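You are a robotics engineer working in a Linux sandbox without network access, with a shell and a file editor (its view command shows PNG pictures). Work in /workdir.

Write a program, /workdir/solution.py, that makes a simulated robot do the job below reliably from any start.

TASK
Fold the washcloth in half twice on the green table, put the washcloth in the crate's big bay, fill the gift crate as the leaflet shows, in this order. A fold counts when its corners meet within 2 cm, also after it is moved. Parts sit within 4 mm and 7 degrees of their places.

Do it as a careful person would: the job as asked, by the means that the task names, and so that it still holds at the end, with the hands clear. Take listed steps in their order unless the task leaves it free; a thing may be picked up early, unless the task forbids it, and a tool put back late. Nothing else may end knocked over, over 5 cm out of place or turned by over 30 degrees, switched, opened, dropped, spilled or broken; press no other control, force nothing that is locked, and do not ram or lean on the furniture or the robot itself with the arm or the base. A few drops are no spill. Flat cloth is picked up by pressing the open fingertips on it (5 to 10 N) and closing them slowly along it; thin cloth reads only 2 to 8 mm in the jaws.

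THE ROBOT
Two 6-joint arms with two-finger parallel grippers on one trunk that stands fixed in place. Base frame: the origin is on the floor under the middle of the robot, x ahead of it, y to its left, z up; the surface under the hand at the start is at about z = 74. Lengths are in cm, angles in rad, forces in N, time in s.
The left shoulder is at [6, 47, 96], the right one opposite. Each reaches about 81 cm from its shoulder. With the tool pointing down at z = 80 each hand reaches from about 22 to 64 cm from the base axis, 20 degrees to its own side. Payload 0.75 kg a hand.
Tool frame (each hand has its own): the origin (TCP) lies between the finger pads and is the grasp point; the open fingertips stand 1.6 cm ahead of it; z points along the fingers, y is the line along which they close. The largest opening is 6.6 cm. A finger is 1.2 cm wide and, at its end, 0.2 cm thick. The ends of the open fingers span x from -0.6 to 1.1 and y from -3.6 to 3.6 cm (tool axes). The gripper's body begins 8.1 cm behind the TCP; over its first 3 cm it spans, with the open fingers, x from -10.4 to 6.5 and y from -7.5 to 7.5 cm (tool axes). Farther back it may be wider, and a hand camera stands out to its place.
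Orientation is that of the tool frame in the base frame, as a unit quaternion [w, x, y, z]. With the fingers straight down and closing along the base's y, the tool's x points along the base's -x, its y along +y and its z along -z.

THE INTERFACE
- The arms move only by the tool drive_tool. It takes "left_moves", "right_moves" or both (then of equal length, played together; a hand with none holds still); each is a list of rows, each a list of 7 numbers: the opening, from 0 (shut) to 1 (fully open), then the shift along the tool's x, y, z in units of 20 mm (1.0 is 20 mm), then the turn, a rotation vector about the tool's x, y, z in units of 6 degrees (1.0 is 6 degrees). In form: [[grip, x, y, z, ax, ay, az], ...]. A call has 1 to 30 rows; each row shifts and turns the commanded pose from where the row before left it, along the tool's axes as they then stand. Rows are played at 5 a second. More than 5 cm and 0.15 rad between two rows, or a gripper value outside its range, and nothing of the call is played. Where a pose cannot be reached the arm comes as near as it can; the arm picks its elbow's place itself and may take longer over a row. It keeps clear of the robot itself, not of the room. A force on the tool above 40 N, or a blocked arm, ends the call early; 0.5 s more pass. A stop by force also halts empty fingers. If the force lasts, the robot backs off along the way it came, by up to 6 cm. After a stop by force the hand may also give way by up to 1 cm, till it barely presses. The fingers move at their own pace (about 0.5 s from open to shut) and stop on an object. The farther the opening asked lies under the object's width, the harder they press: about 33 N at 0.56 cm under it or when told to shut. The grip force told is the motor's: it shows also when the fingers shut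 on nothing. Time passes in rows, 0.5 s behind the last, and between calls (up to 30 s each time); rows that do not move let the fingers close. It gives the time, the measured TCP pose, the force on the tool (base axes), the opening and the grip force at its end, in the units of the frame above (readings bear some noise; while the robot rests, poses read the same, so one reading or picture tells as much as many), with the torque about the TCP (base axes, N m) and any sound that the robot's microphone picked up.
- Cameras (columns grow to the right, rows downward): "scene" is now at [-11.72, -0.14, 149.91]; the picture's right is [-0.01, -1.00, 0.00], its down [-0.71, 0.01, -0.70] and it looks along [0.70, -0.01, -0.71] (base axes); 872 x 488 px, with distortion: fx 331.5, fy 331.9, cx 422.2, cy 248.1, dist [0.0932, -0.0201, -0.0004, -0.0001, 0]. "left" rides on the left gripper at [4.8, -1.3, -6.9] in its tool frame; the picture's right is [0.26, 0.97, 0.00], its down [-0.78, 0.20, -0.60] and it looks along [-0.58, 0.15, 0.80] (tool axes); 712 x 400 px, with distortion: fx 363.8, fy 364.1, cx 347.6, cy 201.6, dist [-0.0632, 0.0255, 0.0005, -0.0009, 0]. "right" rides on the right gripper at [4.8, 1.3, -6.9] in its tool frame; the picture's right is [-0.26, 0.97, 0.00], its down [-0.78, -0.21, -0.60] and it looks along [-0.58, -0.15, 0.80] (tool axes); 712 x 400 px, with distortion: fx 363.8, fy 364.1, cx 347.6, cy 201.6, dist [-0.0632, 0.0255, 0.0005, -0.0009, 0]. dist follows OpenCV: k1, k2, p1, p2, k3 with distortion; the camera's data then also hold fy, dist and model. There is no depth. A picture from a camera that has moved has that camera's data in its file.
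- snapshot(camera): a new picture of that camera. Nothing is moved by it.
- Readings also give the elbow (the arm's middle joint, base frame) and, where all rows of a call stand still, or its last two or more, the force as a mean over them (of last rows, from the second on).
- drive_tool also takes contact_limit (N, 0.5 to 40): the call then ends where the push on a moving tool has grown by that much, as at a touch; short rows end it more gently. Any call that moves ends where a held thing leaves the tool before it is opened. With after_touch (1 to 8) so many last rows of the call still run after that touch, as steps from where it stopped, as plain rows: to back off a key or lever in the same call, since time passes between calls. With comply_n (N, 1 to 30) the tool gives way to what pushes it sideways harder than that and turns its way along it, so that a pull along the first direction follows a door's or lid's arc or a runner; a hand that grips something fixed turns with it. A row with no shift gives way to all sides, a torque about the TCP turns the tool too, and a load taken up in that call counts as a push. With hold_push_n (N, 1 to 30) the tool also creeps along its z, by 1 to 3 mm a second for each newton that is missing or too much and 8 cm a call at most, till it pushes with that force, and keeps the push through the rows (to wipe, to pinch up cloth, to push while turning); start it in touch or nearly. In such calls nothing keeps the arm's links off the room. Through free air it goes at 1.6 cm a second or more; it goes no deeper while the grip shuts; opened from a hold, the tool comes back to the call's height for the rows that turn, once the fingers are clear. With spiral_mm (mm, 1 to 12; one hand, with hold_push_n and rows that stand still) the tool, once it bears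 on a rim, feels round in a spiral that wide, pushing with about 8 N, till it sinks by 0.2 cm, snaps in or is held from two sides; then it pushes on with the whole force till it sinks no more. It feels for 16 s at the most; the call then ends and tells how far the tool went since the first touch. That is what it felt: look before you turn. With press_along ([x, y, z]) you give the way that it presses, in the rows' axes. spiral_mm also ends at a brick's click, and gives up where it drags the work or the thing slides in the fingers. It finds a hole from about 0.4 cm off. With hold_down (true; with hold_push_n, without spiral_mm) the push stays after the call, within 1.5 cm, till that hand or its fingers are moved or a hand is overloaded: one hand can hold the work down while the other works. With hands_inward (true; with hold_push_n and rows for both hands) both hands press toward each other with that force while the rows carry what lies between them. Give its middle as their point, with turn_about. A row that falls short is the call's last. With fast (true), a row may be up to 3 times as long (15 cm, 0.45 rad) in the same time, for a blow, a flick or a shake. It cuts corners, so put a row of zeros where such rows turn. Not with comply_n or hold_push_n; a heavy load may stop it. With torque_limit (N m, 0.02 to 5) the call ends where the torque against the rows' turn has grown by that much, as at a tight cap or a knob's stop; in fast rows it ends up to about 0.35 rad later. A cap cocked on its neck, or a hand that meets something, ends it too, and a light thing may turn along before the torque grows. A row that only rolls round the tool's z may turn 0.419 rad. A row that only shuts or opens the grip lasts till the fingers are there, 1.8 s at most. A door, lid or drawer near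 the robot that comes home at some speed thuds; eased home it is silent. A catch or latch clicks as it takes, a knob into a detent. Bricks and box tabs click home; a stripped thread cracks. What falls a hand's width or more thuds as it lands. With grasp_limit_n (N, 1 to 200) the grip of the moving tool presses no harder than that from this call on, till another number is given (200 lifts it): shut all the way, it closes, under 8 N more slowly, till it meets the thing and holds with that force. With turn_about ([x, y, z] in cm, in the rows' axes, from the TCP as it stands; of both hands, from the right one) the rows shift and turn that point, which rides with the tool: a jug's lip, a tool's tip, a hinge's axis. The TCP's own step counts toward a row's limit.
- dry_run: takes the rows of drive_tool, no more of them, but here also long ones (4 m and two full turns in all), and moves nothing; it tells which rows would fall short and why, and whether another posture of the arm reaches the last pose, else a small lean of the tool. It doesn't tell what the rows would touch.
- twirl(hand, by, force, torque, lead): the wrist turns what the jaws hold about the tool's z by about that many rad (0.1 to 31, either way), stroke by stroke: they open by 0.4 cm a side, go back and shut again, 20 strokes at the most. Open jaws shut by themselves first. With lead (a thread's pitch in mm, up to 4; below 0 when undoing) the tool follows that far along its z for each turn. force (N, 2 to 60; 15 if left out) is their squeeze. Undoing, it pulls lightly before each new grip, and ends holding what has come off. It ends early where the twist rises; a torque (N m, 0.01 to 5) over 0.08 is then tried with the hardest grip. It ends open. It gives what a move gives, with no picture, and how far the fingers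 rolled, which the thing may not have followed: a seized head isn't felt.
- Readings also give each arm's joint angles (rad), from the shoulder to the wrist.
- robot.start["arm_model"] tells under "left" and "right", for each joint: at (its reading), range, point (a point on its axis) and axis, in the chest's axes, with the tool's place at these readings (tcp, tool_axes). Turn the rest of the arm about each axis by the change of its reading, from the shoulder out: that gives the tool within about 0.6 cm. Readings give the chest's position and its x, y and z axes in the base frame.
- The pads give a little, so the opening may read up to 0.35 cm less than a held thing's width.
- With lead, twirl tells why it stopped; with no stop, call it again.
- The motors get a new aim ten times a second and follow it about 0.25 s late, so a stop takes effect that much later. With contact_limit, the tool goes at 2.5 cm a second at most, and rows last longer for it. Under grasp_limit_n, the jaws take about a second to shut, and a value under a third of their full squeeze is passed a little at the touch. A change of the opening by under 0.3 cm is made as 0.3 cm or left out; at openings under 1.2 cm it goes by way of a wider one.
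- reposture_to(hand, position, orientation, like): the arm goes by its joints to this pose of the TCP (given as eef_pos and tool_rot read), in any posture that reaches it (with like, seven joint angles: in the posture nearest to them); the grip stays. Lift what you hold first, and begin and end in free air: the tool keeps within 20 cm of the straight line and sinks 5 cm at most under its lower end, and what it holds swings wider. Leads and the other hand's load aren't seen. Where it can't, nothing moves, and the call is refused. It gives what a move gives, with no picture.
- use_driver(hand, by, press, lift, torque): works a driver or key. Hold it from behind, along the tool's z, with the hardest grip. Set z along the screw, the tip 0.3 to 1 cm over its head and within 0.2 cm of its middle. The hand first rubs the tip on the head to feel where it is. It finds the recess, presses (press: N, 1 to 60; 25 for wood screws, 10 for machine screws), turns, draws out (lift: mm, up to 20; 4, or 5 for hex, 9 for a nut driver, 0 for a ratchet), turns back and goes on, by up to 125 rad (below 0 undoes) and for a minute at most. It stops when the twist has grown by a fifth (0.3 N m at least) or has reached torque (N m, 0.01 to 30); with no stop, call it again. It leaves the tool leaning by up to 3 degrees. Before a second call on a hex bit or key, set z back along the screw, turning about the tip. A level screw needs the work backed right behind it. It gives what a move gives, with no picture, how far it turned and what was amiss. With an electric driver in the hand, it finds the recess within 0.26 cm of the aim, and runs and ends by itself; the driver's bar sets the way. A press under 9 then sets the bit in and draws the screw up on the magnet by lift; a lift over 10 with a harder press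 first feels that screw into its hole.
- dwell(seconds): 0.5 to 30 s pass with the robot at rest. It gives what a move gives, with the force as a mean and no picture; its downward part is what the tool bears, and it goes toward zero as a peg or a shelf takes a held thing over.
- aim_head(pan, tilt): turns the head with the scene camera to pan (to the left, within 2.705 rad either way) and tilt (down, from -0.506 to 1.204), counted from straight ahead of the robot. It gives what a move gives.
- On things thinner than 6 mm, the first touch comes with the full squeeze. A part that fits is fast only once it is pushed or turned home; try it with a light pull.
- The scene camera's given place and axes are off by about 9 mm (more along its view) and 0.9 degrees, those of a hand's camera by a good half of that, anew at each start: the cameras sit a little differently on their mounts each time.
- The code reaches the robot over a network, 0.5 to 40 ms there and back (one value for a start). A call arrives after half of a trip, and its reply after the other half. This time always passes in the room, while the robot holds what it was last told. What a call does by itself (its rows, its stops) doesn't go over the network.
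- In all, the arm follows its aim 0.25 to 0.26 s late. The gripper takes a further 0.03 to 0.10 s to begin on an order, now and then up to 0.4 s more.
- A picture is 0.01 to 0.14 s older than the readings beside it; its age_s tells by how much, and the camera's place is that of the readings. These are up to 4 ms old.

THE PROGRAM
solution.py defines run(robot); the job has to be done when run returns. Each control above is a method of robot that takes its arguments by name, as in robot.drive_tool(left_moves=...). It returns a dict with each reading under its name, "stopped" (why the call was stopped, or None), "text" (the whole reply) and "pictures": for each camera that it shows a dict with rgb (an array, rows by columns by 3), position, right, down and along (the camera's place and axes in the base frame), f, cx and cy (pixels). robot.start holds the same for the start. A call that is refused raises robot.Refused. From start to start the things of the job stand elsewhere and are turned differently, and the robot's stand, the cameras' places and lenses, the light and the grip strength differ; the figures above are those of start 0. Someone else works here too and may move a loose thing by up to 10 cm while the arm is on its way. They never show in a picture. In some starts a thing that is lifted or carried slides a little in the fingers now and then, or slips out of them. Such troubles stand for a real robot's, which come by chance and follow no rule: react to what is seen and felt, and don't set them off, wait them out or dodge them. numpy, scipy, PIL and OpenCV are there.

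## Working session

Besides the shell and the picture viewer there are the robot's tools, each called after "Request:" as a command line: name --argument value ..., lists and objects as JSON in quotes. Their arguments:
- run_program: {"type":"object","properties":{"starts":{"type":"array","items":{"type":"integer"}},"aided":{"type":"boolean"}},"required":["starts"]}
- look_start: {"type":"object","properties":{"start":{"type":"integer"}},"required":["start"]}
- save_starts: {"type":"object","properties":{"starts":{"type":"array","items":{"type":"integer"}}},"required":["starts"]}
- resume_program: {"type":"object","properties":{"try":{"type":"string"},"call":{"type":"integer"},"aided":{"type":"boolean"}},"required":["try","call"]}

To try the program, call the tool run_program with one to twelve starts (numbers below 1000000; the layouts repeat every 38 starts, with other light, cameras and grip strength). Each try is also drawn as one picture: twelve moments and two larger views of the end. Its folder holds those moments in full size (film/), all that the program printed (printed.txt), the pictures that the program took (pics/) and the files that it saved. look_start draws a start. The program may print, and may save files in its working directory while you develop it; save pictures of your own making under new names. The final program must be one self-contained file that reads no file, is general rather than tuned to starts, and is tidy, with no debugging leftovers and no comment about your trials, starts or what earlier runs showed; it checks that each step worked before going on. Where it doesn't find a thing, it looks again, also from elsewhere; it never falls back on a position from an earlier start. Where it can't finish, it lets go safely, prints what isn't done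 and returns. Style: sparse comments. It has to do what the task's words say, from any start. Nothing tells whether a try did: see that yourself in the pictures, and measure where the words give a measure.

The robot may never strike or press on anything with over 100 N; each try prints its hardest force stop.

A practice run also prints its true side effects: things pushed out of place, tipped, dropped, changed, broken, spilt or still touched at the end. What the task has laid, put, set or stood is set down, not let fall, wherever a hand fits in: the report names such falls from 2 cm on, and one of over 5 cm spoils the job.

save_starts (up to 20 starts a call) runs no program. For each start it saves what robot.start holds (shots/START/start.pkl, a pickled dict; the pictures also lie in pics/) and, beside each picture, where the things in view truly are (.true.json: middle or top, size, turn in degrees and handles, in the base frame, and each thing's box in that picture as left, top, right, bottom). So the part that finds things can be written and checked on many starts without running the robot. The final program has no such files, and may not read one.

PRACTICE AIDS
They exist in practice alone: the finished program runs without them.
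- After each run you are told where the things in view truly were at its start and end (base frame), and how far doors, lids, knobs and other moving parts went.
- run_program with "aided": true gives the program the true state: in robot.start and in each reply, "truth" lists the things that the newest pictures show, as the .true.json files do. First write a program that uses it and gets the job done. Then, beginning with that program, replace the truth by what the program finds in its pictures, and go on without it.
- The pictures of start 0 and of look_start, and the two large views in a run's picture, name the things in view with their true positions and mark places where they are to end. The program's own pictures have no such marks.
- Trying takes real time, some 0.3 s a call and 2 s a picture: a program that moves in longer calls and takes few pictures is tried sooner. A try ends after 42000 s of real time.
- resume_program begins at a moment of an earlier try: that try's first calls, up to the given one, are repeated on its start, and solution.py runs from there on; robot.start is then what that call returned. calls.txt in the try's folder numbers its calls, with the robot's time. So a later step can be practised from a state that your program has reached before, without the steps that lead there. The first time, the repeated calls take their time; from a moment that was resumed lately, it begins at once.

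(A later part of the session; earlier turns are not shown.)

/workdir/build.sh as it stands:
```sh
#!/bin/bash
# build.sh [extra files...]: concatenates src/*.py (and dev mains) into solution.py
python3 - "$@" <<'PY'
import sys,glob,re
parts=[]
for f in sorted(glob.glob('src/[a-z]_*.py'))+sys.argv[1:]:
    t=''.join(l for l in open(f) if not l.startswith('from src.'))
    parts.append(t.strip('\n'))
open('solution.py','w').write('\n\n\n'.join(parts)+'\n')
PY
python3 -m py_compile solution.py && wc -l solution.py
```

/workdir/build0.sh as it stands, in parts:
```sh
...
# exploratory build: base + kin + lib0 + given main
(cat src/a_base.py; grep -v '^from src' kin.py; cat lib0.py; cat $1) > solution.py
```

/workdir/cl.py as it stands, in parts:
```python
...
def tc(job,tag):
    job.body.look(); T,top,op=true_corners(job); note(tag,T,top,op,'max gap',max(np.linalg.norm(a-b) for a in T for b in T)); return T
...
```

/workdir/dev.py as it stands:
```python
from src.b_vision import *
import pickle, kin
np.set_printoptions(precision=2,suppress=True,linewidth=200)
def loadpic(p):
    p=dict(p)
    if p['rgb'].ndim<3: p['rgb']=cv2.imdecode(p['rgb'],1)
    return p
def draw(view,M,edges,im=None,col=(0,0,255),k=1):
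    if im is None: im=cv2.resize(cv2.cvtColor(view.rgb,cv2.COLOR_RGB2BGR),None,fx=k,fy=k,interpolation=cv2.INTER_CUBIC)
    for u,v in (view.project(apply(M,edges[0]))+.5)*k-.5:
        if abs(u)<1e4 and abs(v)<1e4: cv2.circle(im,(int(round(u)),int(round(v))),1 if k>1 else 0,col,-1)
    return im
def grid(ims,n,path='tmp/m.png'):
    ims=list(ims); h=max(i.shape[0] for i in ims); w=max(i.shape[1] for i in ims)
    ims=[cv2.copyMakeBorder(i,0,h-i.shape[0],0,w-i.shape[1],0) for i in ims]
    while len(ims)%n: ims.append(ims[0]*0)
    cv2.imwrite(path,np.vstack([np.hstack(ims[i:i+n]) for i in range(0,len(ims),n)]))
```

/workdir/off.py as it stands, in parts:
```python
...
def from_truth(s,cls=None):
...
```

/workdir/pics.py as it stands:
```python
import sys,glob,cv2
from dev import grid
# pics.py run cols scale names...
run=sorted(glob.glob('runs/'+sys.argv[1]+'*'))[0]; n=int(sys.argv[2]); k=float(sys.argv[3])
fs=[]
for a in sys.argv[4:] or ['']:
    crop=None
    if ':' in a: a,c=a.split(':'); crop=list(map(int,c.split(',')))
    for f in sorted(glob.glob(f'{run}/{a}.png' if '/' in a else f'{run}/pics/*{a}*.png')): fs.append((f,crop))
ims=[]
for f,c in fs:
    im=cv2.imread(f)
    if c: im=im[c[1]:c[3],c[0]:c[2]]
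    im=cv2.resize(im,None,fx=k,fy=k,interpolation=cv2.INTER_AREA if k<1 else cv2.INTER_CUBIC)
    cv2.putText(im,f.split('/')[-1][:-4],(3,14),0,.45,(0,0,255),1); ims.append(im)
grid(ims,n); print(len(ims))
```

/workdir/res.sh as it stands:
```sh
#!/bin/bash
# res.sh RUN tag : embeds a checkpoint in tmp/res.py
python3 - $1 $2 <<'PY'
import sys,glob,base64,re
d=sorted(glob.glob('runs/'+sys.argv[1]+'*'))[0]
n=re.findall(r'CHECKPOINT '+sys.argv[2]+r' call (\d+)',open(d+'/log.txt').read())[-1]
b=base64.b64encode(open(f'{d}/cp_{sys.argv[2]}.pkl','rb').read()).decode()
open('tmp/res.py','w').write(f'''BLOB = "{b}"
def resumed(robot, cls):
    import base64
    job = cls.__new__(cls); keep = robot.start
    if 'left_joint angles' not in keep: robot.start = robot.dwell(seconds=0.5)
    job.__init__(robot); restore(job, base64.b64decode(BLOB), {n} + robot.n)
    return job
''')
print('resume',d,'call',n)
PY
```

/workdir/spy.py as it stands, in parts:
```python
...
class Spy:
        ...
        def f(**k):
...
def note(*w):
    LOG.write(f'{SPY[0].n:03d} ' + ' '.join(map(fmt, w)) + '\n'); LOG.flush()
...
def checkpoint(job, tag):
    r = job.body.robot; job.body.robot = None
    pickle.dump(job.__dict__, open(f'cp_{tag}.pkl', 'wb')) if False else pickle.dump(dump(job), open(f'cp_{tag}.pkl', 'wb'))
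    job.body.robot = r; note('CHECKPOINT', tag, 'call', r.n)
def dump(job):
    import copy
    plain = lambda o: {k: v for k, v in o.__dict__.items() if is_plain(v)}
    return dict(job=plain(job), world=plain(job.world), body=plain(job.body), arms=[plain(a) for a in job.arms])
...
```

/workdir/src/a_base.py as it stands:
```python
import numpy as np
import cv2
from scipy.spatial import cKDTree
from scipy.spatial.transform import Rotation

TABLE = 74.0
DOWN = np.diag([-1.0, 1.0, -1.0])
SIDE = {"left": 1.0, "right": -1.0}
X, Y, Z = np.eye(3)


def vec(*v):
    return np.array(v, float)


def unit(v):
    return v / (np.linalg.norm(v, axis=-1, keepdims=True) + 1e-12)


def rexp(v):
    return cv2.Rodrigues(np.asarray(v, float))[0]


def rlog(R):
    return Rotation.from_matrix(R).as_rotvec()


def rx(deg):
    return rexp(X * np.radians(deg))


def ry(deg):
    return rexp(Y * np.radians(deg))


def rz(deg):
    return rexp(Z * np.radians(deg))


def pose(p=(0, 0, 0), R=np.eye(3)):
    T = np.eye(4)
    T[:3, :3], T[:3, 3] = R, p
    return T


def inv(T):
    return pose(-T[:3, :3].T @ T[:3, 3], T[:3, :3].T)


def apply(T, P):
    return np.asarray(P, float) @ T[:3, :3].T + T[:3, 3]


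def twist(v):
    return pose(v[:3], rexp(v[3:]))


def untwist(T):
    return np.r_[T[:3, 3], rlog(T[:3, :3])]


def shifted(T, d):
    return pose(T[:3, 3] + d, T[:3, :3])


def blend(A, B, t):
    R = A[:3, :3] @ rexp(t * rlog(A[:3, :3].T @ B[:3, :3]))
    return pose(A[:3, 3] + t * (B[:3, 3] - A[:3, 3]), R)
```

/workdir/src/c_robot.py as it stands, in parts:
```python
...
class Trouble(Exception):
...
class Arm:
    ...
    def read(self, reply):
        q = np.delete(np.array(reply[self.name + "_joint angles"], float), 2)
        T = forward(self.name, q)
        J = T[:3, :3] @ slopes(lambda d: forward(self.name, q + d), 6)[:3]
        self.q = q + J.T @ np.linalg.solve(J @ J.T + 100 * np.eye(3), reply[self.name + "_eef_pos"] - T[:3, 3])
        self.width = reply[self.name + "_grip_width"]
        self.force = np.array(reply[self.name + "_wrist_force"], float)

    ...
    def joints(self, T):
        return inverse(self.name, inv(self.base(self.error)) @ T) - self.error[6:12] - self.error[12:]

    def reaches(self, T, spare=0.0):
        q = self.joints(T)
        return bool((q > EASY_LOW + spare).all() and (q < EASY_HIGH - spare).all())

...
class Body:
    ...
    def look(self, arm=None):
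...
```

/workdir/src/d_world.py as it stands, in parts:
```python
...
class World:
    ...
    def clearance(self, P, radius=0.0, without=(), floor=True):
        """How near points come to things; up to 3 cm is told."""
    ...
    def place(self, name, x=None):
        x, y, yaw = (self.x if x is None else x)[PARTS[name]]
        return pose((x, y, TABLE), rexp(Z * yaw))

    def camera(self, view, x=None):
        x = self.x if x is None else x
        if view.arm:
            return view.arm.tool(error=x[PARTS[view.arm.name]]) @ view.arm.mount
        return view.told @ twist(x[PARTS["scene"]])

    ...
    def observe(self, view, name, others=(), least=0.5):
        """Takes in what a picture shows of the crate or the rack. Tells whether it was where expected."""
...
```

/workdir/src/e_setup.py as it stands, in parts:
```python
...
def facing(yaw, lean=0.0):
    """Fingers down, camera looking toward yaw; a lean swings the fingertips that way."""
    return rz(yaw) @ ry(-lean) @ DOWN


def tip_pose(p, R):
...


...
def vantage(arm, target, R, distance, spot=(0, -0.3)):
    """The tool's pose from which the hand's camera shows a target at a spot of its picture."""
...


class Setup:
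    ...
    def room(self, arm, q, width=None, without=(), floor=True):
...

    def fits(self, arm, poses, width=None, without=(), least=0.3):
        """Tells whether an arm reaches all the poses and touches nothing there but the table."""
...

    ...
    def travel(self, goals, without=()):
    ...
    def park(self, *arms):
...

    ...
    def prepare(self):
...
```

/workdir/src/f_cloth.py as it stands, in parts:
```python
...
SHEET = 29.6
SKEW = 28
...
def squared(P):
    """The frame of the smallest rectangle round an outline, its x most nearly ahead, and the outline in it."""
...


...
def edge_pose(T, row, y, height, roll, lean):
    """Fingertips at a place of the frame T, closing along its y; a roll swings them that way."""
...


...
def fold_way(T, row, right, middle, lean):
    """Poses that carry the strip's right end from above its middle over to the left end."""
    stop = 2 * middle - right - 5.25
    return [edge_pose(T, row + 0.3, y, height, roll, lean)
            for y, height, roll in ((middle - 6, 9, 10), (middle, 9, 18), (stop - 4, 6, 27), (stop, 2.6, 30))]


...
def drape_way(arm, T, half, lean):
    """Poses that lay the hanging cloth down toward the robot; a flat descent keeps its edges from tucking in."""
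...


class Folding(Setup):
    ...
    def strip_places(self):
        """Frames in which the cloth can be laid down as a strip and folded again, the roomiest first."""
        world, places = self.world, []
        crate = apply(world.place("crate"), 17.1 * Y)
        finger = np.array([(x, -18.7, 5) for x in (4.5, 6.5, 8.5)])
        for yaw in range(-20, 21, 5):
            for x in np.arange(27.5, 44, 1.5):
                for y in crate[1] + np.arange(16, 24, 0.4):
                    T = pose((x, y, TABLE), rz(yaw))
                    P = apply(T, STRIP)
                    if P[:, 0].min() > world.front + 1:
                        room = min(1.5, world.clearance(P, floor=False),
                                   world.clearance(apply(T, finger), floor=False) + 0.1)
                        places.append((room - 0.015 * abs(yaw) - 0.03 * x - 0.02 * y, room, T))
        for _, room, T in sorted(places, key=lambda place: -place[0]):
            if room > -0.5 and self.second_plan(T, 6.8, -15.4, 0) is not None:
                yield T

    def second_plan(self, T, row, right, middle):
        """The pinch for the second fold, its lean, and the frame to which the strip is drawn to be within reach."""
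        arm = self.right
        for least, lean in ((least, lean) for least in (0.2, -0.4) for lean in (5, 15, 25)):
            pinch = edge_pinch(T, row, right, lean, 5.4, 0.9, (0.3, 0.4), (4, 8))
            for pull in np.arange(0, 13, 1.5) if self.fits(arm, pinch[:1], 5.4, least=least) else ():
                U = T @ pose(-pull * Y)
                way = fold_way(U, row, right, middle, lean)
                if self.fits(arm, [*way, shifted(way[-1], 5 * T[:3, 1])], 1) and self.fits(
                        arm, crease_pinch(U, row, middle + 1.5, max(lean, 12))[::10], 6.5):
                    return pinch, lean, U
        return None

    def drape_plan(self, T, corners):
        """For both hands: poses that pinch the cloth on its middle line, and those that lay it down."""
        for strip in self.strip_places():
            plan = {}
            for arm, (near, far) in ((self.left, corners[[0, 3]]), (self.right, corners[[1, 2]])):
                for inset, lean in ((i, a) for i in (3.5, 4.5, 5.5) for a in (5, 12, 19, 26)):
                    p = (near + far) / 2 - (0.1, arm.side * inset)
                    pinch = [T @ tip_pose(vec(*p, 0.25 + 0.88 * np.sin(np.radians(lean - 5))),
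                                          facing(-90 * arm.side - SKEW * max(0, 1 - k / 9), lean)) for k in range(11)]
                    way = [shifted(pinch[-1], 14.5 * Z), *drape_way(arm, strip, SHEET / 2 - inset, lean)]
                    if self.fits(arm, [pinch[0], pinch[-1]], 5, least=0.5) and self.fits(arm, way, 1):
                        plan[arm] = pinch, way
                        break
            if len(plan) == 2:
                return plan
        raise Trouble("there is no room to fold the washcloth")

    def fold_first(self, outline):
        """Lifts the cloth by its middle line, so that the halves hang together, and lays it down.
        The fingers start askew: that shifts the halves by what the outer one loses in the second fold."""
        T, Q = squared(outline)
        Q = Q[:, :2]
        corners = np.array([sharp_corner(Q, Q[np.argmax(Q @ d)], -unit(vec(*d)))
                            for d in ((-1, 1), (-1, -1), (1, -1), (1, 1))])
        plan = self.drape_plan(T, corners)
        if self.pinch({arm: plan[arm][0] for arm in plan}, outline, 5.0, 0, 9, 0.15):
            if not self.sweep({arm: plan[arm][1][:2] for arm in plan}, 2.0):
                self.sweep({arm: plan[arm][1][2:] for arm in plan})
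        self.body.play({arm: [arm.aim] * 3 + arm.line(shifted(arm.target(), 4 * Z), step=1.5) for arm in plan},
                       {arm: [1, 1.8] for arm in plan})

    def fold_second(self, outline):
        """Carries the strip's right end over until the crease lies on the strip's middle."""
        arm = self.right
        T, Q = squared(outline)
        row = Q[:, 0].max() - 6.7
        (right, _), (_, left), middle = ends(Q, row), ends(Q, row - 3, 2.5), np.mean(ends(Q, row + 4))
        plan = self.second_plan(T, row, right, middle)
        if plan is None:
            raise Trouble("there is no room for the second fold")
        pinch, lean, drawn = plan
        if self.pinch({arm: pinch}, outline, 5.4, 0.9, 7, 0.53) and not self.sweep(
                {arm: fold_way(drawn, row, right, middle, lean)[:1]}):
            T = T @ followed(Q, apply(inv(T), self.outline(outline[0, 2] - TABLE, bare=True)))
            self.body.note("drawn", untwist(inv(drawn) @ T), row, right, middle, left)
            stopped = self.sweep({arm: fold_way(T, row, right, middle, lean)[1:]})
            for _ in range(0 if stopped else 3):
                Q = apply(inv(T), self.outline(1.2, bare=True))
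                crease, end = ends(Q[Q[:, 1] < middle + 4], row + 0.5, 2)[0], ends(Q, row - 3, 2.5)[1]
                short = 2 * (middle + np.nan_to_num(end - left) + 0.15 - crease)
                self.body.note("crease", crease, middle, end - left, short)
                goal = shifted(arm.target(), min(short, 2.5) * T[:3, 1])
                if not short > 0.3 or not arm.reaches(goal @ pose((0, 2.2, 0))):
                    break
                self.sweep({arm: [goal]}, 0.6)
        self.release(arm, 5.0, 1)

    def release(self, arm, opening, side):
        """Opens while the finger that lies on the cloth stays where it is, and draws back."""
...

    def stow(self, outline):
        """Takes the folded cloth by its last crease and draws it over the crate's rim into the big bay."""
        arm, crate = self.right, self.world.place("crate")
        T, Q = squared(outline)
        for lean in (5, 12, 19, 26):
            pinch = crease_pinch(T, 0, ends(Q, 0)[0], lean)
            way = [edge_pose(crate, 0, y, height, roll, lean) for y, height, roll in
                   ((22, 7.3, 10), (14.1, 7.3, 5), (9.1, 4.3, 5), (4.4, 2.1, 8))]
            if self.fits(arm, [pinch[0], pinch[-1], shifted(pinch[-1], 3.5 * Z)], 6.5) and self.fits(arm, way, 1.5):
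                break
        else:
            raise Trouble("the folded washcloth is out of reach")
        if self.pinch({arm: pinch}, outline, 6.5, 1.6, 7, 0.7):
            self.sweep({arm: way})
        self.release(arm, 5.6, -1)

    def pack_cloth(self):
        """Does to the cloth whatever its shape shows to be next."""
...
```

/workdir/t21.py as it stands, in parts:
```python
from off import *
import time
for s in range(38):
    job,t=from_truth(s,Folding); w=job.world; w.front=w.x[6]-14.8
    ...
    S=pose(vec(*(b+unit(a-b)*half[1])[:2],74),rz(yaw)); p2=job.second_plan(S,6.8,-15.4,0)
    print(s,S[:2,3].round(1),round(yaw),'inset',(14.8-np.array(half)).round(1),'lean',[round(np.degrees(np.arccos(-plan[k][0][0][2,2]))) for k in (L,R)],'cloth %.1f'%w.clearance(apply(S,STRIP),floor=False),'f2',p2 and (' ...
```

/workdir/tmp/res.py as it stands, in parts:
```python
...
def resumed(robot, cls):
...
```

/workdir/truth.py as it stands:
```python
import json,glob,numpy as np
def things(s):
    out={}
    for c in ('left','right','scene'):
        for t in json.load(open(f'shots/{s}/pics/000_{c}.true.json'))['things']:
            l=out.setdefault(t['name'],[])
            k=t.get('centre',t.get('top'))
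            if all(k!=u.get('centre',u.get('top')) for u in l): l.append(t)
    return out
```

```bash
cd /workdir && python3 - <<'E'
s=open('src/f_cloth.py').read()
s=s.replace('''        crate = apply(world.place("crate"), 17.1 * Y)
        finger = np.array([(x, -18.7, 5) for x in (4.5, 6.5, 8.5)])''','''        crate = world.place("crate")
        finger = np.array([(x, -18.7, 0) for x in (6, 10.5)])''')
s=s.replace("for y in crate[1] + np.arange(16, 24, 0.4):","for y in crate[1, 3] + np.arange(33, 41, 0.4):")
s=s.replace('''                        room = min(1.5, world.clearance(P, floor=False),
                                   world.clearance(apply(T, finger), floor=False) + 0.1)
''','''                        room = min(1.2, world.clearance(P, floor=False) + 0.3,
                                   apply(inv(crate) @ T, finger)[:, 1].min() - 17.0)
''')
s=s.replace("for least in (0.2, -0.4) for lean","for least in (0.2, -0.2) for lean")
open('src/f_cloth.py','w').write(s)
s=open('t21.py').read()
s=s.replace("round(S[1,3]-p2[2][1,3],1))","round(float(S[1,3]-p2[2][1,3]),1))").replace("for s in range(38):","for s in map(int,sys.argv[1:]) if sys.argv[1:] else range(38):")
open('t21.py','w').write(s)
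E
python3 t21.py 0 1 4 5 9 10 11 13 14 15 19 20 21 27 30 31 33 34
```

```text
0 [32.  6.] 0 inset [3.7 3.7] lean [5, 12] cloth -0.1 f2 ('0.1', 5, 9.0) 5s | 1 [32.  6.] 0 inset [3.7 3.7] lean [5, 5] cloth 0.7 f2 ('0.1', 5, 9.0) 1s
4 [35. -4.] 5 inset [3.7 4.7] lean [12, 5] cloth 1.0 f2 ('0.5', 5, 1.5) 1s | 5 [35.   1.4] 5 inset [3.7 3.7] lean [5, 5] cloth 1.1 f2 ('0.9', 5, 6.0) 1s
9 there is no room to fold the washcloth
10 [32.   5.6] 0 inset [3.7 3.7] lean [5, 12] cloth 0.1 f2 ('-0.1', 5, 9.0) 2s | 11 [38.   7.2] -5 inset [5.7 3.7] lean [5, 12] cloth 1.0 f2 ('0.8', 15, 12.0) 10s
13 there is no room to fold the washcloth
14 [33.5  5.2] 5 inset [4.7 3.7] lean [5, 5] cloth 0.5 f2 ('-0.1', 5, 9.0) 10s | 15 [35.  6.] 5 inset [3.7 4.7] lean [5, 12] cloth 1.0 f2 ('0.5', 5, 12.0) 1s
19 [32.   6.8] 0 inset [3.7 3.7] lean [5, 5] cloth 0.8 f2 ('0.9', 5, 9.0) 2s
20 [32.   5.7] 0 inset [3.6 3.6] lean [5, 5] cloth -0.1 f2 ('-0.1', 5, 9.0) 3s | 21 [32.   6.8] 0 inset [3.7 4.7] lean [5, 19] cloth 1.1 f2 ('0.9', 5, 9.0) 1s
27 [32.   5.6] 0 inset [3.7 3.7] lean [5, 5] cloth -0.0 f2 ('-0.1', 5, 9.0) 4s
30 [32.  6.] 0 inset [3.7 3.7] lean [5, 5] cloth 0.2 f2 ('0.1', 5, 9.0) 11s | 31 [32.   6.8] 0 inset [3.7 3.7] lean [5, 5] cloth 1.0 f2 ('0.9', 5, 9.0) 1s
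33 [35.   0.1] 5 inset [3.8 3.8] lean [5, 5] cloth 0.3 f2 ('-0.1', 5, 6.0) 1s
34 [32.   6.4] 0 inset [3.7 3.7] lean [5, 5] cloth 0.8 f2 ('0.5', 5, 9.0) 1s | 
```

```bash
cd /workdir && cat > t22.py <<'E'
from off import *
for s in (9,13):
    job,t=from_truth(s,Folding); w=job.world; w.front=w.x[6]-14.8
    C=np.array(t['washcloth'][0]['own_corners']); T,Q=squared(C)
    Q=Q[:,:2]; corners=np.array([Q[np.argmax(Q@d)] for d in ((-1,1),(-1,-1),(1,-1),(1,1))])
    print(s,T[:2,3],w.x[6:12],rlog(T[:3,:3]))
    for arm,(near,far) in ((job.left, corners[[0, 3]]), (job.right, corners[[1, 2]])):
      for inset in (3.5,5.5):
        o=[]
        for lean in (5,12,19,26,33):
            p = (near + far) / 2 - (0.1, arm.side * inset)
            pinch = [T @ tip_pose(vec(*p, 0.25 + 0.88 * np.sin(np.radians(lean - 5))),facing(-90 * arm.side - SKEW * max(0, 1 - k / 9), lean)) for k in range(11)]
            U=[pinch[0],pinch[-1],shifted(pinch[-1],14.5*Z)]
            o.append(''.join(str(int(arm.reaches(u,.02))) for u in U)+' %.1f %.2f %.2f'%(min(job.room(arm,arm.joints(u),5,(),False) for u in U[:2]),arm.joints(U[0])[1],arm.joints(U[2])[2]))
        print(arm.name,inset,o)
E
python3 t22.py
```

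```text
9 [52.2  4.2] [ 38.3  -30.     0.    32.5   37.2   -1.83] [0.   0.   0.02]
left 3.5 ['111 3.0 0.97 0.94', '111 3.0 0.97 1.06', '111 3.0 0.98 1.17', '111 3.0 0.99 1.26', '111 3.0 1.02 1.34']
left 5.5 ['111 3.0 1.02 0.83', '111 3.0 1.01 0.97', '111 3.0 1.02 1.09', '111 3.0 1.03 1.19', '111 3.0 1.06 1.28']
right 3.5 ['000 1.9 1.19 0.20', '110 1.0 1.05 0.44', '111 0.1 0.96 0.71', '111 -0.3 0.90 0.88', '111 -0.3 0.87 1.01']
right 5.5 ['000 1.9 1.38 0.20', '100 1.4 1.12 0.20', '111 0.4 1.01 0.54', '111 0.1 0.94 0.77', '111 -0.3 0.90 0.92']
13 [52.15  5.15] [ 38.3  -30.     0.    45.3   31.8   -1.55] [0.   0.   0.02]
left 3.5 ['111 2.1 0.95 0.99', '111 1.5 0.95 1.10', '111 0.7 0.96 1.20', '111 -0.0 0.97 1.29', '111 -0.0 1.00 1.36']
left 5.5 ['111 2.6 0.99 0.89', '111 1.7 0.99 1.02', '111 0.7 0.99 1.13', '111 -0.0 1.01 1.23', '111 -0.0 1.04 1.31']
right 3.5 ['000 2.1 1.29 0.20', '100 1.1 1.09 0.20', '111 0.1 0.99 0.61', '111 -0.2 0.93 0.81', '111 -0.1 0.89 0.95']
right 5.5 ['000 2.1 1.38 0.20', '000 1.9 1.17 0.20', '100 1.2 1.05 0.34', '111 0.3 0.97 0.67', '111 -0.1 0.92 0.85']
```

```bash
cd /workdir && python3 - <<'E'
s=open('src/f_cloth.py').read()
a=s.index('    def drape_plan('); b=s.index('    def fold_first(')
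s=s[:a]+'''    def drape_plan(self, T, corners):
        """For both hands: poses that pinch the cloth on its middle line, and those that lay it down."""
        pinches = {}
        for arm, (near, far) in ((self.left, corners[[0, 3]]), (self.right, corners[[1, 2]])):
            pinches[arm] = []
            for least, inset, lean in product((0.5, 0.1), (3.5, 4.5, 5.5), range(5, 30, 4)):
                p = vec(*(near + far) / 2 - (0.1, arm.side * inset), 0.25 + 0.88 * np.sin(np.radians(lean - 5)))
                pinch = [T @ tip_pose(p, facing(-90 * arm.side - SKEW * max(0, 1 - k / 9), lean)) for k in range(11)]
                if self.fits(arm, [pinch[0], pinch[-1]], 5, least=least) and arm.reaches(shifted(pinch[-1], 10 * Z)):
                    pinches[arm].append((pinch, SHEET / 2 - inset, lean))
        for strip in self.strip_places() if all(pinches.values()) else ():
            plan = {}
            for arm in self.arms:
                for pinch, half, lean in pinches[arm][:12]:
                    way = drape_way(arm, strip, half, lean)
                    if self.fits(arm, way, 1):
                        plan[arm] = pinch, [shifted(pinch[-1], 10 * Z), *way]
                        break
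            if len(plan) == 2:
                return plan
        raise Trouble("there is no room to fold the washcloth")

'''+s[b:]
open('src/f_cloth.py','w').write(s)
s=open('src/a_base.py').read()
s=s.replace("import numpy as np\n","from itertools import product\n\nimport numpy as np\n",1)
open('src/a_base.py','w').write(s)
E
python3 t21.py 0 2 5 9 11 13 21 24 32 37
cat > m19.py <<'E'
def traced(job):
    for name in ('fold_first','fold_second','stow'):
        def wrap(f,name=name):
            def g(*a):
                checkpoint(job,'pre_'+name); f(*a); job.park(); tc(job,name)
            return g
        setattr(job,name,wrap(getattr(job,name)))
@guarded
def run(robot):
    job=Folding(robot); job.prepare(); checkpoint(job,'ready'); note(job.world.front,job.world.right_end,job.world.jars)
    traced(job); job.pack_cloth(); checkpoint(job,'cloth')
E
./build.sh spy.py cl.py m19.py; grep -n "^def " cl.py
```

```text
0 [33.5  5.2] 5 inset [3.7 5.7] lean [5, 13] cloth 0.1 f2 ('-0.1', 5, 9.0) 3s | 2 [32.  -3.2] 0 inset [3.7 3.7] lean [5, 5] cloth 3.0 f2 ('0.9', 5, 0.0) 3s | 5 [35.   1.4] 5 inset [3.7 3.7] lean [5, 5] cloth 1.1 f2 ('0.9', 5, 6.0) 1s
9 [32.   6.8] 0 inset [3.7 3.7] lean [5, 13] cloth 3.0 f2 ('0.9', 5, 9.0) 2s
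11 [33.5  5.6] 5 inset [3.7 3.7] lean [5, 5] cloth 0.3 f2 ('0.1', 5, 10.5) 9s
13 [33.5  6.4] -5 inset [3.7 4.7] lean [5, 21] cloth 0.0 f2 ('0.0', 5, 9.0) 2s
21 [32.   6.8] 0 inset [3.7 4.7] lean [5, 17] cloth 1.1 f2 ('0.9', 5, 9.0) 1s
24 [32.   6.8] 0 inset [3.7 3.7] lean [5, 5] cloth 2.3 f2 ('0.9', 5, 9.0) 2s | 32 [33.5  6. ] 5 inset [3.7 3.7] lean [5, 5] cloth 1.0 f2 ('0.6', 5, 10.5) 1s | 37 [32.   6.8] 0 inset [3.7 3.7] lean [5, 5] cloth 3.0 f2 ('0.9', 5, 9.0) 2s
1415 solution.py
1:def cloth_points(job, arm=None, z=74.3):
11:def sharpen(P,c,u,span=6):
22:def true_corners(job):
25:def cloth_corners(job):
34:def tip_pose(p,R): return pose(p-1.6*R[:,2],R)
35:def heading(u): return np.degrees(np.arctan2(u[1],u[0]))
36:def pinch(job,spots,w=3.0,push=6,z=74.35,keep=1):
53:def carry(job,tips,Rs,step=1.5):
61:def gaps(job):
64:def tips(a): return apply(a.tool(),1.6*Z)
65:def tc(job,tag):
67:def sweep(job,keys,step=1.5,**k):
76:def dry(job,keys):
```

Request:
run_program --starts '[0]' --aided true

```text
start 0: the program ran to its end; ended at 115 s after 82 calls; force stops 0; side effects: none; picture: runs/031_start0/film.png
truly, at the start (base frame, cm): washcloth middle [48.6, 6.9, 74.4], its own corners [[33.4, 21.1, 74.3], [34.1, -8.1, 74.3], [63.3, -7.2, 74.4], [63.1, 21.8, 74.3]], 98% lying open; green table top [65.5, -3.0, 74.0], turned -90.0 degrees; crate's big bay top [38.3, -23.3, 74.6], turned -90.0 degrees; long divider middle [42.2, 31.2, 76.5], turned -108.0 degrees; short divider middle [38.9, 35.6, 76.5], turned -108.0 degrees; short divider middle [34.6, 37.0, 76.5], turned -108.0 degrees; gift card middle [33.6, 26.4, 77.2], turned -108.0 degrees; bath oil bottle middle [68.2, -17.7, 78.9], turned -158.0 degrees; bath foam bottle middle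 [60.2, -37.6, 78.9], turned 52.0 degrees; bath salt jar middle [54.5, -25.8, 77.7], turned -105.0 degrees; body scrub jar middle [79.8, -38.2, 77.7], turned 30.0 degrees; body butter jar middle [56.4, -52.3, 77.2], turned 41.0 degrees; clay mask jar middle [55.2, -18.2, 77.2], turned -180.0 degrees; lane divider middle [61.0, -80.5, 76.9], turned -90.0 degrees; lane divider middle [61.0, -85.5, 76.9], turned -90.0 degrees; divider rack middle [37.9, 32.6, 74.7], turned -108.0 degrees
truly, at the end (base frame, cm): washcloth middle [37.7, -21.9, 75.9], its own corners [[43.9, -14.5, 74.9], [43.3, -15.6, 76.7], [44.0, -14.1, 76.1], [44.2, -14.2, 75.5]], 26% lying open; green table top [65.5, -3.0, 74.0], turned -90.0 degrees; crate's big bay top [38.3, -23.3, 74.6], turned -90.0 degrees; long divider middle [42.2, 31.2, 76.5], turned -108.0 degrees; short divider middle [38.9, 35.6, 76.5], turned -108.0 degrees; short divider middle [34.6, 37.0, 76.5], turned -108.0 degrees; gift card middle [33.6, 26.4, 77.2], turned -108.0 degrees; bath oil bottle middle [68.2, -17.7, 78.9], turned -158.0 degrees; bath foam bottle middle [60.2, -37.6, 78.9], turned 52.0 degrees; bath salt jar middle [54.5, -25.8, 77.7], turned -105.0 degrees; body scrub jar middle [79.8, -38.2, 77.7], turned 30.0 degrees; body butter jar middle [56.4, -52.3, 77.2], turned 41.0 degrees; clay mask jar middle [55.2, -18.2, 77.2], turned -180.0 degrees; gift crate middle [38.0, -30.0, 76.6], turned -90.0 degrees; divider rack middle [37.9, 32.6, 74.7], turned -108.0 degrees
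0])
         ~^^^^^^^^
  File "solution.py", line 1415, in run
    traced(job); job.pack_cloth(); checkpoint(job,'cloth')
                 ~~~~~~~~~~~~~~^^
  File "solution.py", line 1256, in pack_cloth
    raise Trouble("the washcloth lies crumpled")
<run_path>.Trouble: the washcloth lies crumpled
```

```bash
cd /workdir && d=$(ls -d runs/* | tail -1) && echo $d && grep -v -e observe -e ' jar ' -e ' fit ' $d/log.txt | cut -c1-260
```

```text
runs/031_start0
020 CHECKPOINT ready call 20
020 25.00 -64.00 {'orange': array([ 69.82, -18.23,  74.  ]), 'blue': array([ 61.82, -38.16,  74.  ]), 'pink': array([ 56.06, -26.27,  74.  ]), 'green': array([ 81.25, -38.84,  74.  ]), 'white': array([ 57.84, -52.76,  74.  ]), 'black': array([ 56.76, -18.63,  
022 cloth [49.37  6.76] [30.7  29.39]
022 CHECKPOINT pre_fold_first call 22
030 pinch None (([-0.51  0.81  0.01] 0.42) ([-0.77 -0.49  0.29] 0.39))
033 lifted None (0.39 0.39)
038 fold_first [[44.4 20.1 74.4] [43.7 -9.6 74.4] [44.8 -8.4 74.7] [45.  21.2 75. ]] 76.10 0.51 max gap 30.83
040 cloth [38.97  5.99] [15.8  31.42]
040 CHECKPOINT pre_fold_second call 40
049 pinch None (([-0.42  0.14  0.1 ] 0.73))
051 lifted None (0.62)
053 drawn [ 0.    2.45  0.    0.    0.   -0.02] 1.20 -15.64 -0.22 15.13
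055 crease -0.23 -0.22 0.03 0.37
057 crease 0.06 -0.22 0.28 0.30
059 crease 0.40 -0.22 0.62 0.31
063 fold_second [[44.8 14.7 74.3] [44.4 14.3 76.1] [45.2 15.7 75.4] [45.4 15.8 74.8]] 77.40 0.27 max gap 2.22
065 cloth [39.53  7.78] [16.39 15.61]
065 CHECKPOINT pre_stow call 65
074 pinch None (([-0.84  0.71  0.25] 1.46))
076 lifted None (1.30)
080 stow [[ 43.9 -14.5  74.9] [ 43.3 -15.6  76.7] [ 44.  -14.1  76.1] [ 44.2 -14.2  75.5]] 78.30 0.26 max gap 2.19
082 cloth [ 37.42 -22.14] [19.5  15.69]
Traceback (most recent call last):
  File "solution.py", line 1313, in run
    try: f(SPY[0])
         ~^^^^^^^^
  File "solution.py", line 1415, in run
    traced(job); job.pack_cloth(); checkpoint(job,'cloth')
                 ~~~~~~~~~~~~~~^^
  File "solution.py", line 1256, in pack_cloth
    raise Trouble("the washcloth lies crumpled")
<run_path>.Trouble: the washcloth lies crumpled
```

```bash
cd /workdir && ls runs/031_start0/pics | grep png | tr '\n' ' '; python3 pics.py 031 3 2 022_scene:270,100,560,330 053_scene:270,100,560,330 055_scene:270,100,560,330 065_scene:270,100,560,330 082_scene:370,120,660,350 080_scene:370,120,660,350
```

```text
000_left.png 000_right.png 000_scene.png 006_left.png 007_right.png 008_scene.png 010_left.png 011_right.png 014_left.png 015_right.png 018_left.png 019_right.png 023_left.png 027_scene.png 033_scene.png 047_scene.png 049_scene.png 056_scene.png 064_scene.png 066_scene.png 068_scene.png 070_scene.png 075_scene.png 077_scene.png 084_scene.png 095_scene.png 097_scene.png Traceback (most recent call last):
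  File "/workdir/pics.py", line 16, in <module>
    grid(ims,n); print(len(ims))
    ~~~~^^^^^^^
  File "/workdir/dev.py", line 14, in grid
    ims=list(ims); h=max(i.shape[0] for i in ims); w=max(i.shape[1] for i in ims)
                     ~~~^^^^^^^^^^^^^^^^^^^^^^^^^
ValueError: max() iterable argument is empty
```

View /workdir/tmp/m.png

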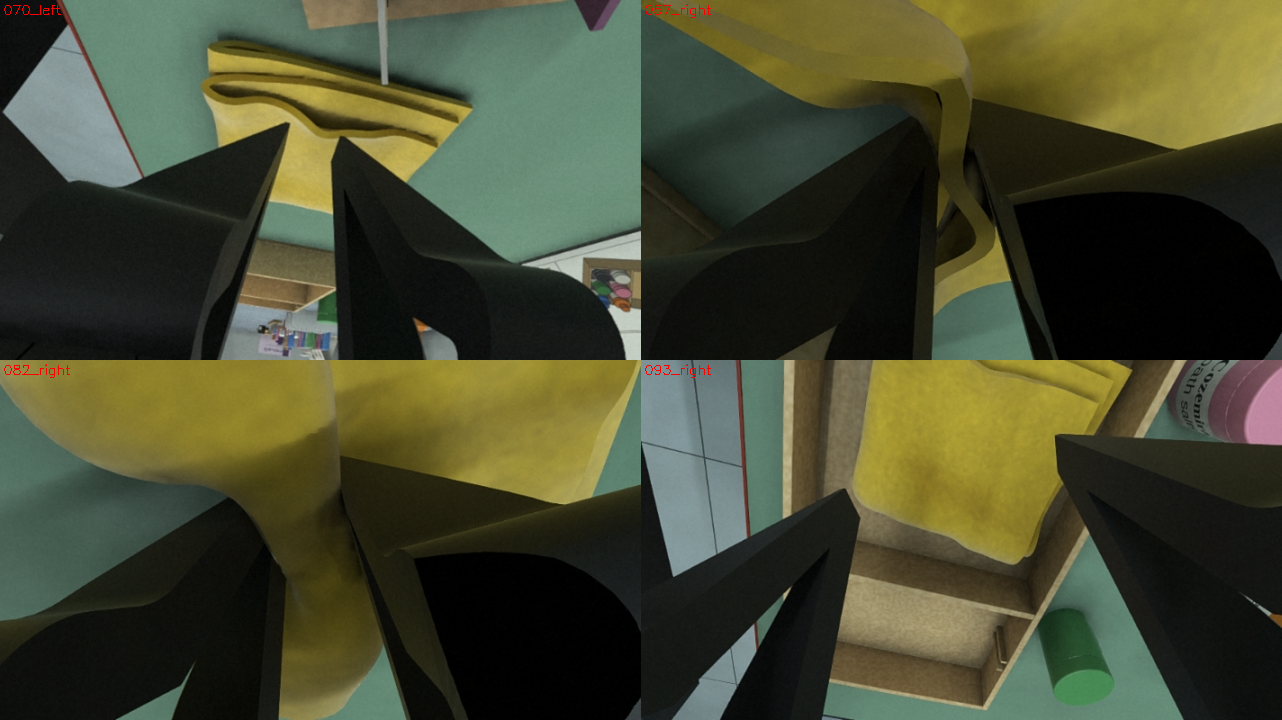

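```bash
cd /workdir && python3 pics.py 031 3 1.6 027_scene:270,130,560,360 049_scene:270,130,560,360 064_scene:270,130,560,360 066_scene:270,130,560,360 077_scene:270,130,560,360 097_scene:370,130,660,360
```

```text
6
```

View /workdir/tmp/m.png

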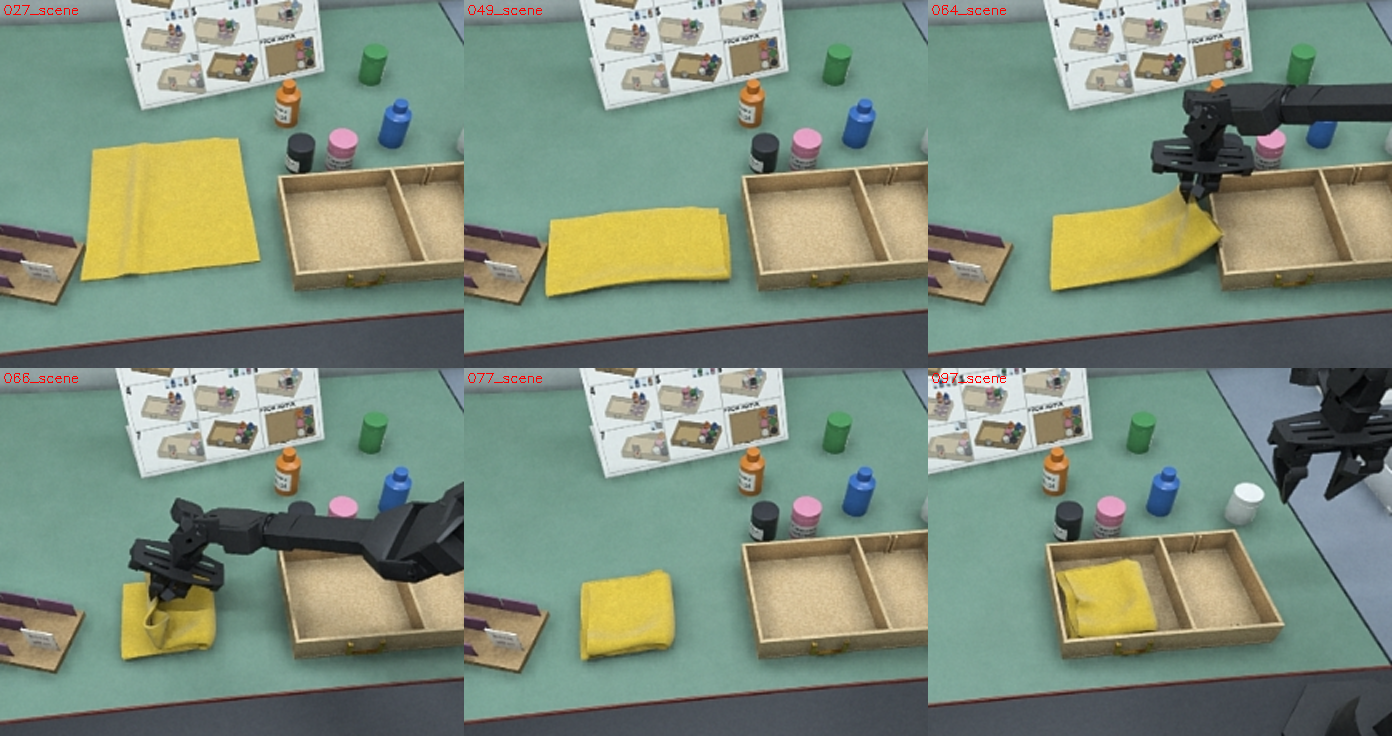

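```bash
cd /workdir && python3 - <<'E'
s=open('src/f_cloth.py').read()
s=s.replace("stop = 2 * middle - right - 5.25","stop = 2 * middle - right - 4.95").replace("(stop - 4, 6, 27)","(stop - 3, 6, 27)")
s=s.replace("for _ in range(0 if stopped else 3):","for _ in range(0 if stopped else 2):").replace("np.nan_to_num(end - left) + 0.15 - crease)","np.nan_to_num(end - left) - crease)").replace("if not short > 0.3 or","if not short > 0.6 or")
s=s.replace("way = [edge_pose(crate, 0, y, height, roll, lean)","way = [edge_pose(crate, 0.7, y, height, roll, lean)").replace("(9.1, 4.3, 5), (4.4, 2.1, 8))]","(8.5, 4.3, 5), (3.0, 2.1, 8))]").replace("self.release(arm, 5.6, -1)","self.release(arm, 3.5, -1)")
s=s.replace('''            T, Q = squared(outline)
            size = np.ptp(Q[:, :2], axis=0)
            self.body.note("cloth", T[:2, 3], size)
            halved = size < 0.65 * SHEET
            folds = int(halved.sum())
            if folds == 2 and (np.abs(apply(inv(self.world.place("crate")), T[:3, 3])[:2] - (0, 6.7)) < 4).all():
                return
''','''            T, Q = squared(outline)
            size = np.ptp(Q[:, :2], axis=0)
            self.body.note("cloth", T[:2, 3], size)
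            if folds == 2 and (np.abs(apply(inv(self.world.place("crate")), T[:3, 3])[:2] - (0, 6.7)) < 4).all():
                return
            halved = size < 0.65 * SHEET
            folds = int(halved.sum())
''')
open('src/f_cloth.py','w').write(s)
E
python3 pics.py 031 2 1 010_left 011_right 014_left 015_right 018_left 019_right
```

```text
6
```

View /workdir/tmp/m.png

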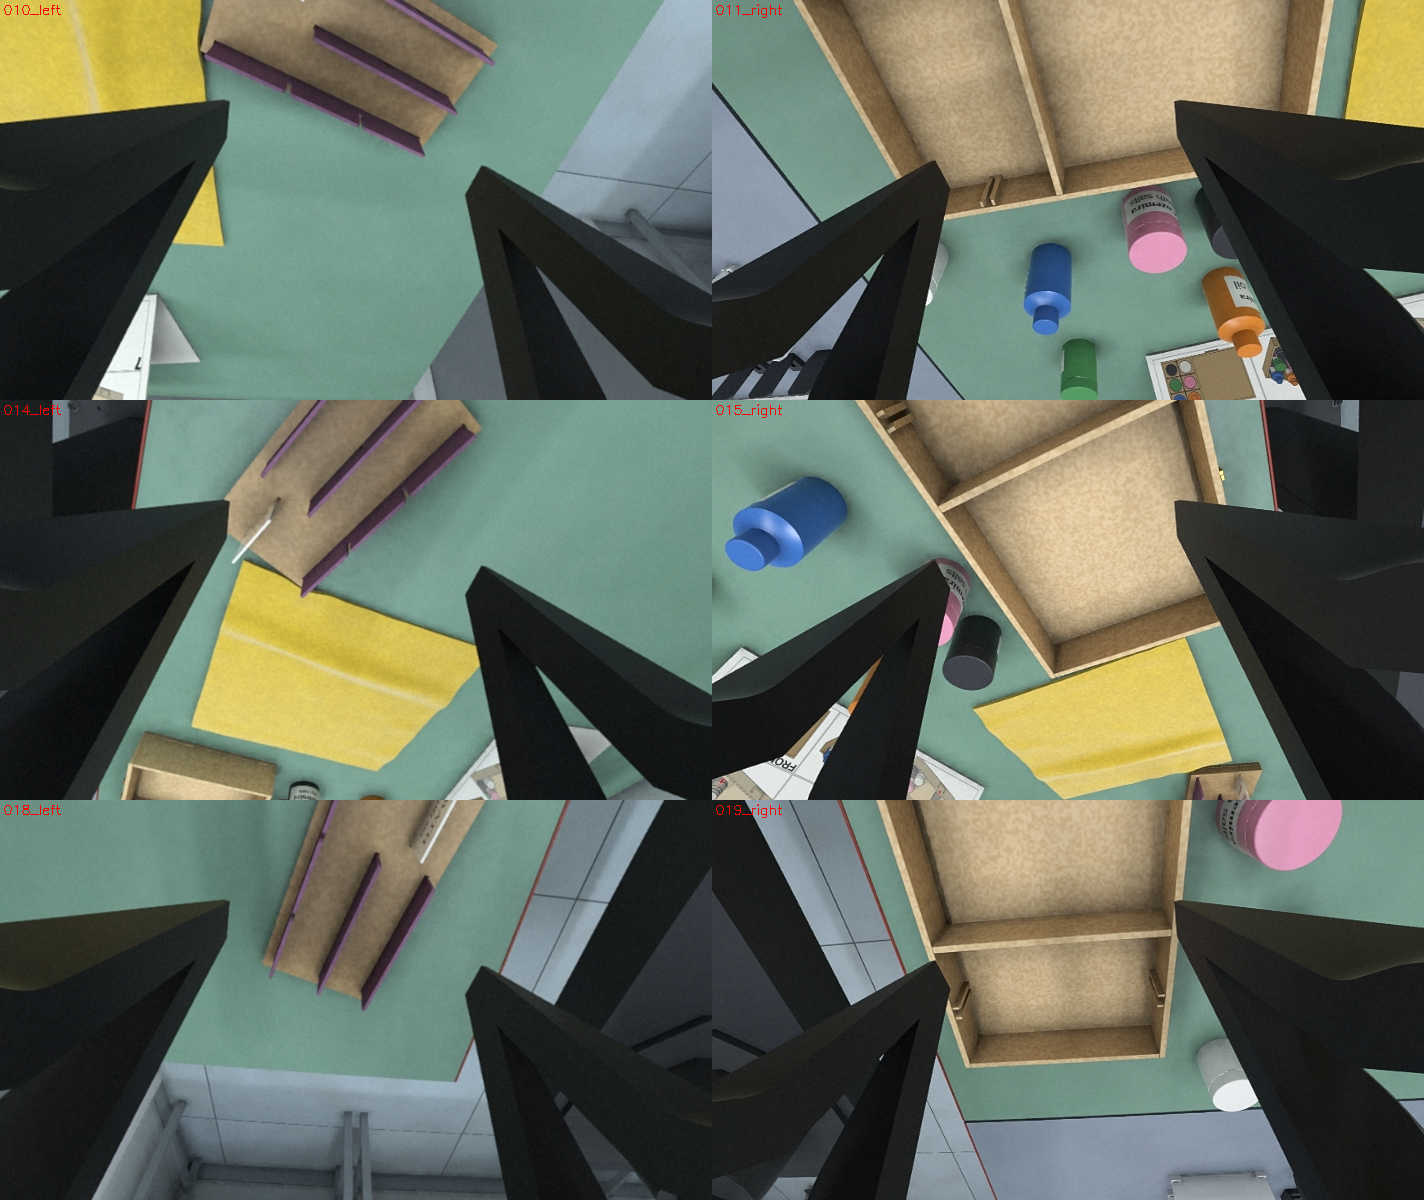

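```bash
cd /workdir && cat > m20.py <<'E'
@guarded
def run(robot):
    job=resumed(robot,Setup); b=job.body; w=job.world; L,R=job.arms; shots=[]
    K=w.place('crate'); A=w.place('rack'); ry_=np.degrees(w.x[11])
    rv=[((9.3,-10.1,3.5),0,20),((9.3,-10.1,4),0,-32),((9.3,-10.1,3.5),60,0),((-9.3,-10.1,3.5),150,10),((-10.8,6.2,3),0,-30),((-10.8,6.2,3),0,15),((-10.8,6.2,3),90,0),((-10.8,6.2,3),-70,0)]
    lv=[((3,4.5,3),ry_+90,25),((0,4.5,3),ry_-90,25),((7.2,-2.2,3),ry_+90,20),((7.2,-2.2,3),ry_,-30),((-3.2,-4.5,2),ry_+90,25),((0,3,3),ry_,-30),((-7,0,2),ry_,10),((7,0,2),ry_+180,10)]
    for (p,y,l),(p2,y2,l2) in zip(rv,lv):
        goals={}
        for arm,T,p_,y_,l_ in ((R,K,p,y,l),(L,A,p2,y2,l2)):
            for d,ll in product(np.arange(13,26,1.),(l_,l_*.6,l_*.2)):
                G=vantage(arm,apply(T,p_),facing(y_,ll),d,(0,-.15))
                if job.fits(arm,[G],least=1.2) and G[2,3]>78: goals[arm]=G; note(arm.name,p_,y_,ll,d); break
        if not goals: continue
        job.travel(goals)
        for arm in goals:
            v=b.look(arm); n='crate' if arm is R else 'rack'; w.observe(v,n)
            shots.append((n,inv(w.place(n))@w.camera(v),v.f,v.c,v.dist,cv2.imencode('.png',v.rgb)[1]))
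    pickle.dump(shots,open('shots.pkl','wb')); note(w.x[6:12])
E
./res.sh 031 ready; ./build.sh spy.py tmp/res.py m20.py
```

```text
resume runs/031_start0 call 20
1345 solution.py
```

Request:
resume_program --try "runs/031_start0" --call 20

```text
start 0: the program ran to its end; ended at 62 s after 23 calls; force stops 0; side effects: none; picture: runs/032_start0/film.png
truly, at the start (base frame, cm): washcloth middle [48.6, 6.9, 74.4], its own corners [[33.4, 21.1, 74.3], [34.1, -8.1, 74.3], [63.3, -7.2, 74.4], [63.1, 21.8, 74.3]], 98% lying open; green table top [65.5, -3.0, 74.0], turned -90.0 degrees; crate's big bay top [38.3, -23.3, 74.6], turned -90.0 degrees; long divider middle [42.2, 31.2, 76.5], turned -108.0 degrees; short divider middle [38.9, 35.6, 76.5], turned -108.0 degrees; short divider middle [34.6, 37.0, 76.5], turned -108.0 degrees; gift card middle [33.6, 26.4, 77.2], turned -108.0 degrees; bath oil bottle middle [68.2, -17.7, 78.9], turned -158.0 degrees; bath foam bottle middle [60.2, -37.6, 78.9], turned 52.0 degrees; bath salt jar middle [54.5, -25.8, 77.7], turned -105.0 degrees; body scrub jar middle [79.8, -38.2, 77.7], turned 30.0 degrees; body butter jar middle [56.4, -52.3, 77.2], turned 41.0 degrees; clay mask jar middle [55.2, -18.2, 77.2], turned -180.0 degrees; lane divider middle [61.0, -80.5, 76.9], turned -90.0 degrees; lane divider middle [61.0, -85.5, 76.9], turned -90.0 degrees; divider rack middle [37.9, 32.6, 74.7], turned -108.0 degrees
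truly, at the end (base frame, cm): washcloth middle [48.6, 6.9, 74.4], its own corners [[33.4, 21.1, 74.3], [34.1, -8.1, 74.3], [63.3, -7.2, 74.4], [63.1, 21.8, 74.3]], 98% lying open; green table top [65.5, -3.0, 74.0], turned -90.0 degrees; long divider middle [42.2, 31.2, 76.5], turned -108.0 degrees; short divider middle [38.9, 35.6, 76.5], turned -108.0 degrees; short divider middle [34.6, 37.0, 76.5], turned -108.0 degrees; gift card middle [33.6, 26.4, 77.2], turned -108.0 degrees; bath oil bottle middle [68.2, -17.7, 78.9], turned -158.0 degrees; bath foam bottle middle [60.2, -37.6, 78.9], turned 52.0 degrees; bath salt jar middle [54.5, -25.8, 77.7], turned -105.0 degrees; body scrub jar middle [79.8, -38.2, 77.7], turned 30.0 degrees; body butter jar middle [56.4, -52.3, 77.2], turned 41.0 degrees; clay mask jar middle [55.2, -18.2, 77.2], turned -180.0 degrees; divider rack middle [37.9, 32.6, 74.7], turned -108.0 degrees; gift crate middle [38.0, -30.0, 76.6], turned -90.0 degrees
```

```bash
cd /workdir && d=$(ls -d runs/* | tail -1) && echo $d && cut -c1-160 $d/log.txt; python3 pics.py 032 2 1 right
```

```text
runs/032_start0
020 right (9.30 -10.10 3.50) 0 20 13.00
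020 left (3 4.50 3) -18.12 15.00 13.00
022 observe crate right 0.96 [-0.01 -0.01 -0.31 -0.    0.   -0.  ]
023 observe rack left 0.76 [-0.09  0.01 -0.05 -0.    0.    0.  ]
023 right (9.30 -10.10 4) 0 -19.20 13.00
025 observe crate right 0.97 [-0.01 -0.05 -0.07 -0.   -0.   -0.  ]
025 right (9.30 -10.10 3.50) 60 0 13.00
025 left (7.20 -2.20 3) -18.12 12.00 13.00
027 observe crate right 0.98 [-0.07  0.02 -0.17 -0.    0.01 -0.  ]
028 observe rack left 0.80 [-0.01 -0.03  0.02 -0.   -0.    0.  ]
028 right (-9.30 -10.10 3.50) 150 10 14.00
028 left (7.20 -2.20 3) -108.12 -30 13.00
030 observe crate right 0.73 [ 0.04 -0.08  0.24 -0.   -0.   -0.  ]
031 observe rack left 0.71 [ 0.03  0.03 -0.01 -0.   -0.    0.  ]
031 right (-10.80 6.20 3) 0 -30 14.00
031 left (-3.20 -4.50 2) -18.12 5.00 14.00
033 observe crate right 0.82 [ 0.12 -0.21 -0.03 -0.01 -0.01 -0.01]
034 observe rack left 0.90 [ 0.05 -0.06 -0.02 -0.   -0.    0.  ]
034 right (-10.80 6.20 3) 0 15 13.00
034 left (0 3 3) -108.12 -30 13.00
036 observe crate right 0.99 [ 0.07 -0.27  0.07 -0.01 -0.    0.  ]
037 observe rack left 0.76 [ 0.01  0.01 -0.01  0.   -0.   -0.  ]
037 right (-10.80 6.20 3) 90 0 13.00
037 left (-7 0 2) -108.12 6.00 14.00
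039 observe crate right 0.84 [ 0.04 -0.19 -0.08 -0.01 -0.   -0.  ]
040 observe rack left 0.88 [-0.06 -0.   -0.03  0.   -0.   -0.  ]
040 right (-10.80 6.20 3) -70 0 13.00
040 left (7 0 2) 71.88 10 16.00
042 observe crate right 1.00 [ 0.03 -0.06  0.02 -0.   -0.   -0.  ]
043 observe rack left 0.95 [ 0.06  0.02 -0.    0.   -0.   -0.  ]
043 [ 38.44 -30.17  -0.    38.4   32.46  -1.89]
8
```

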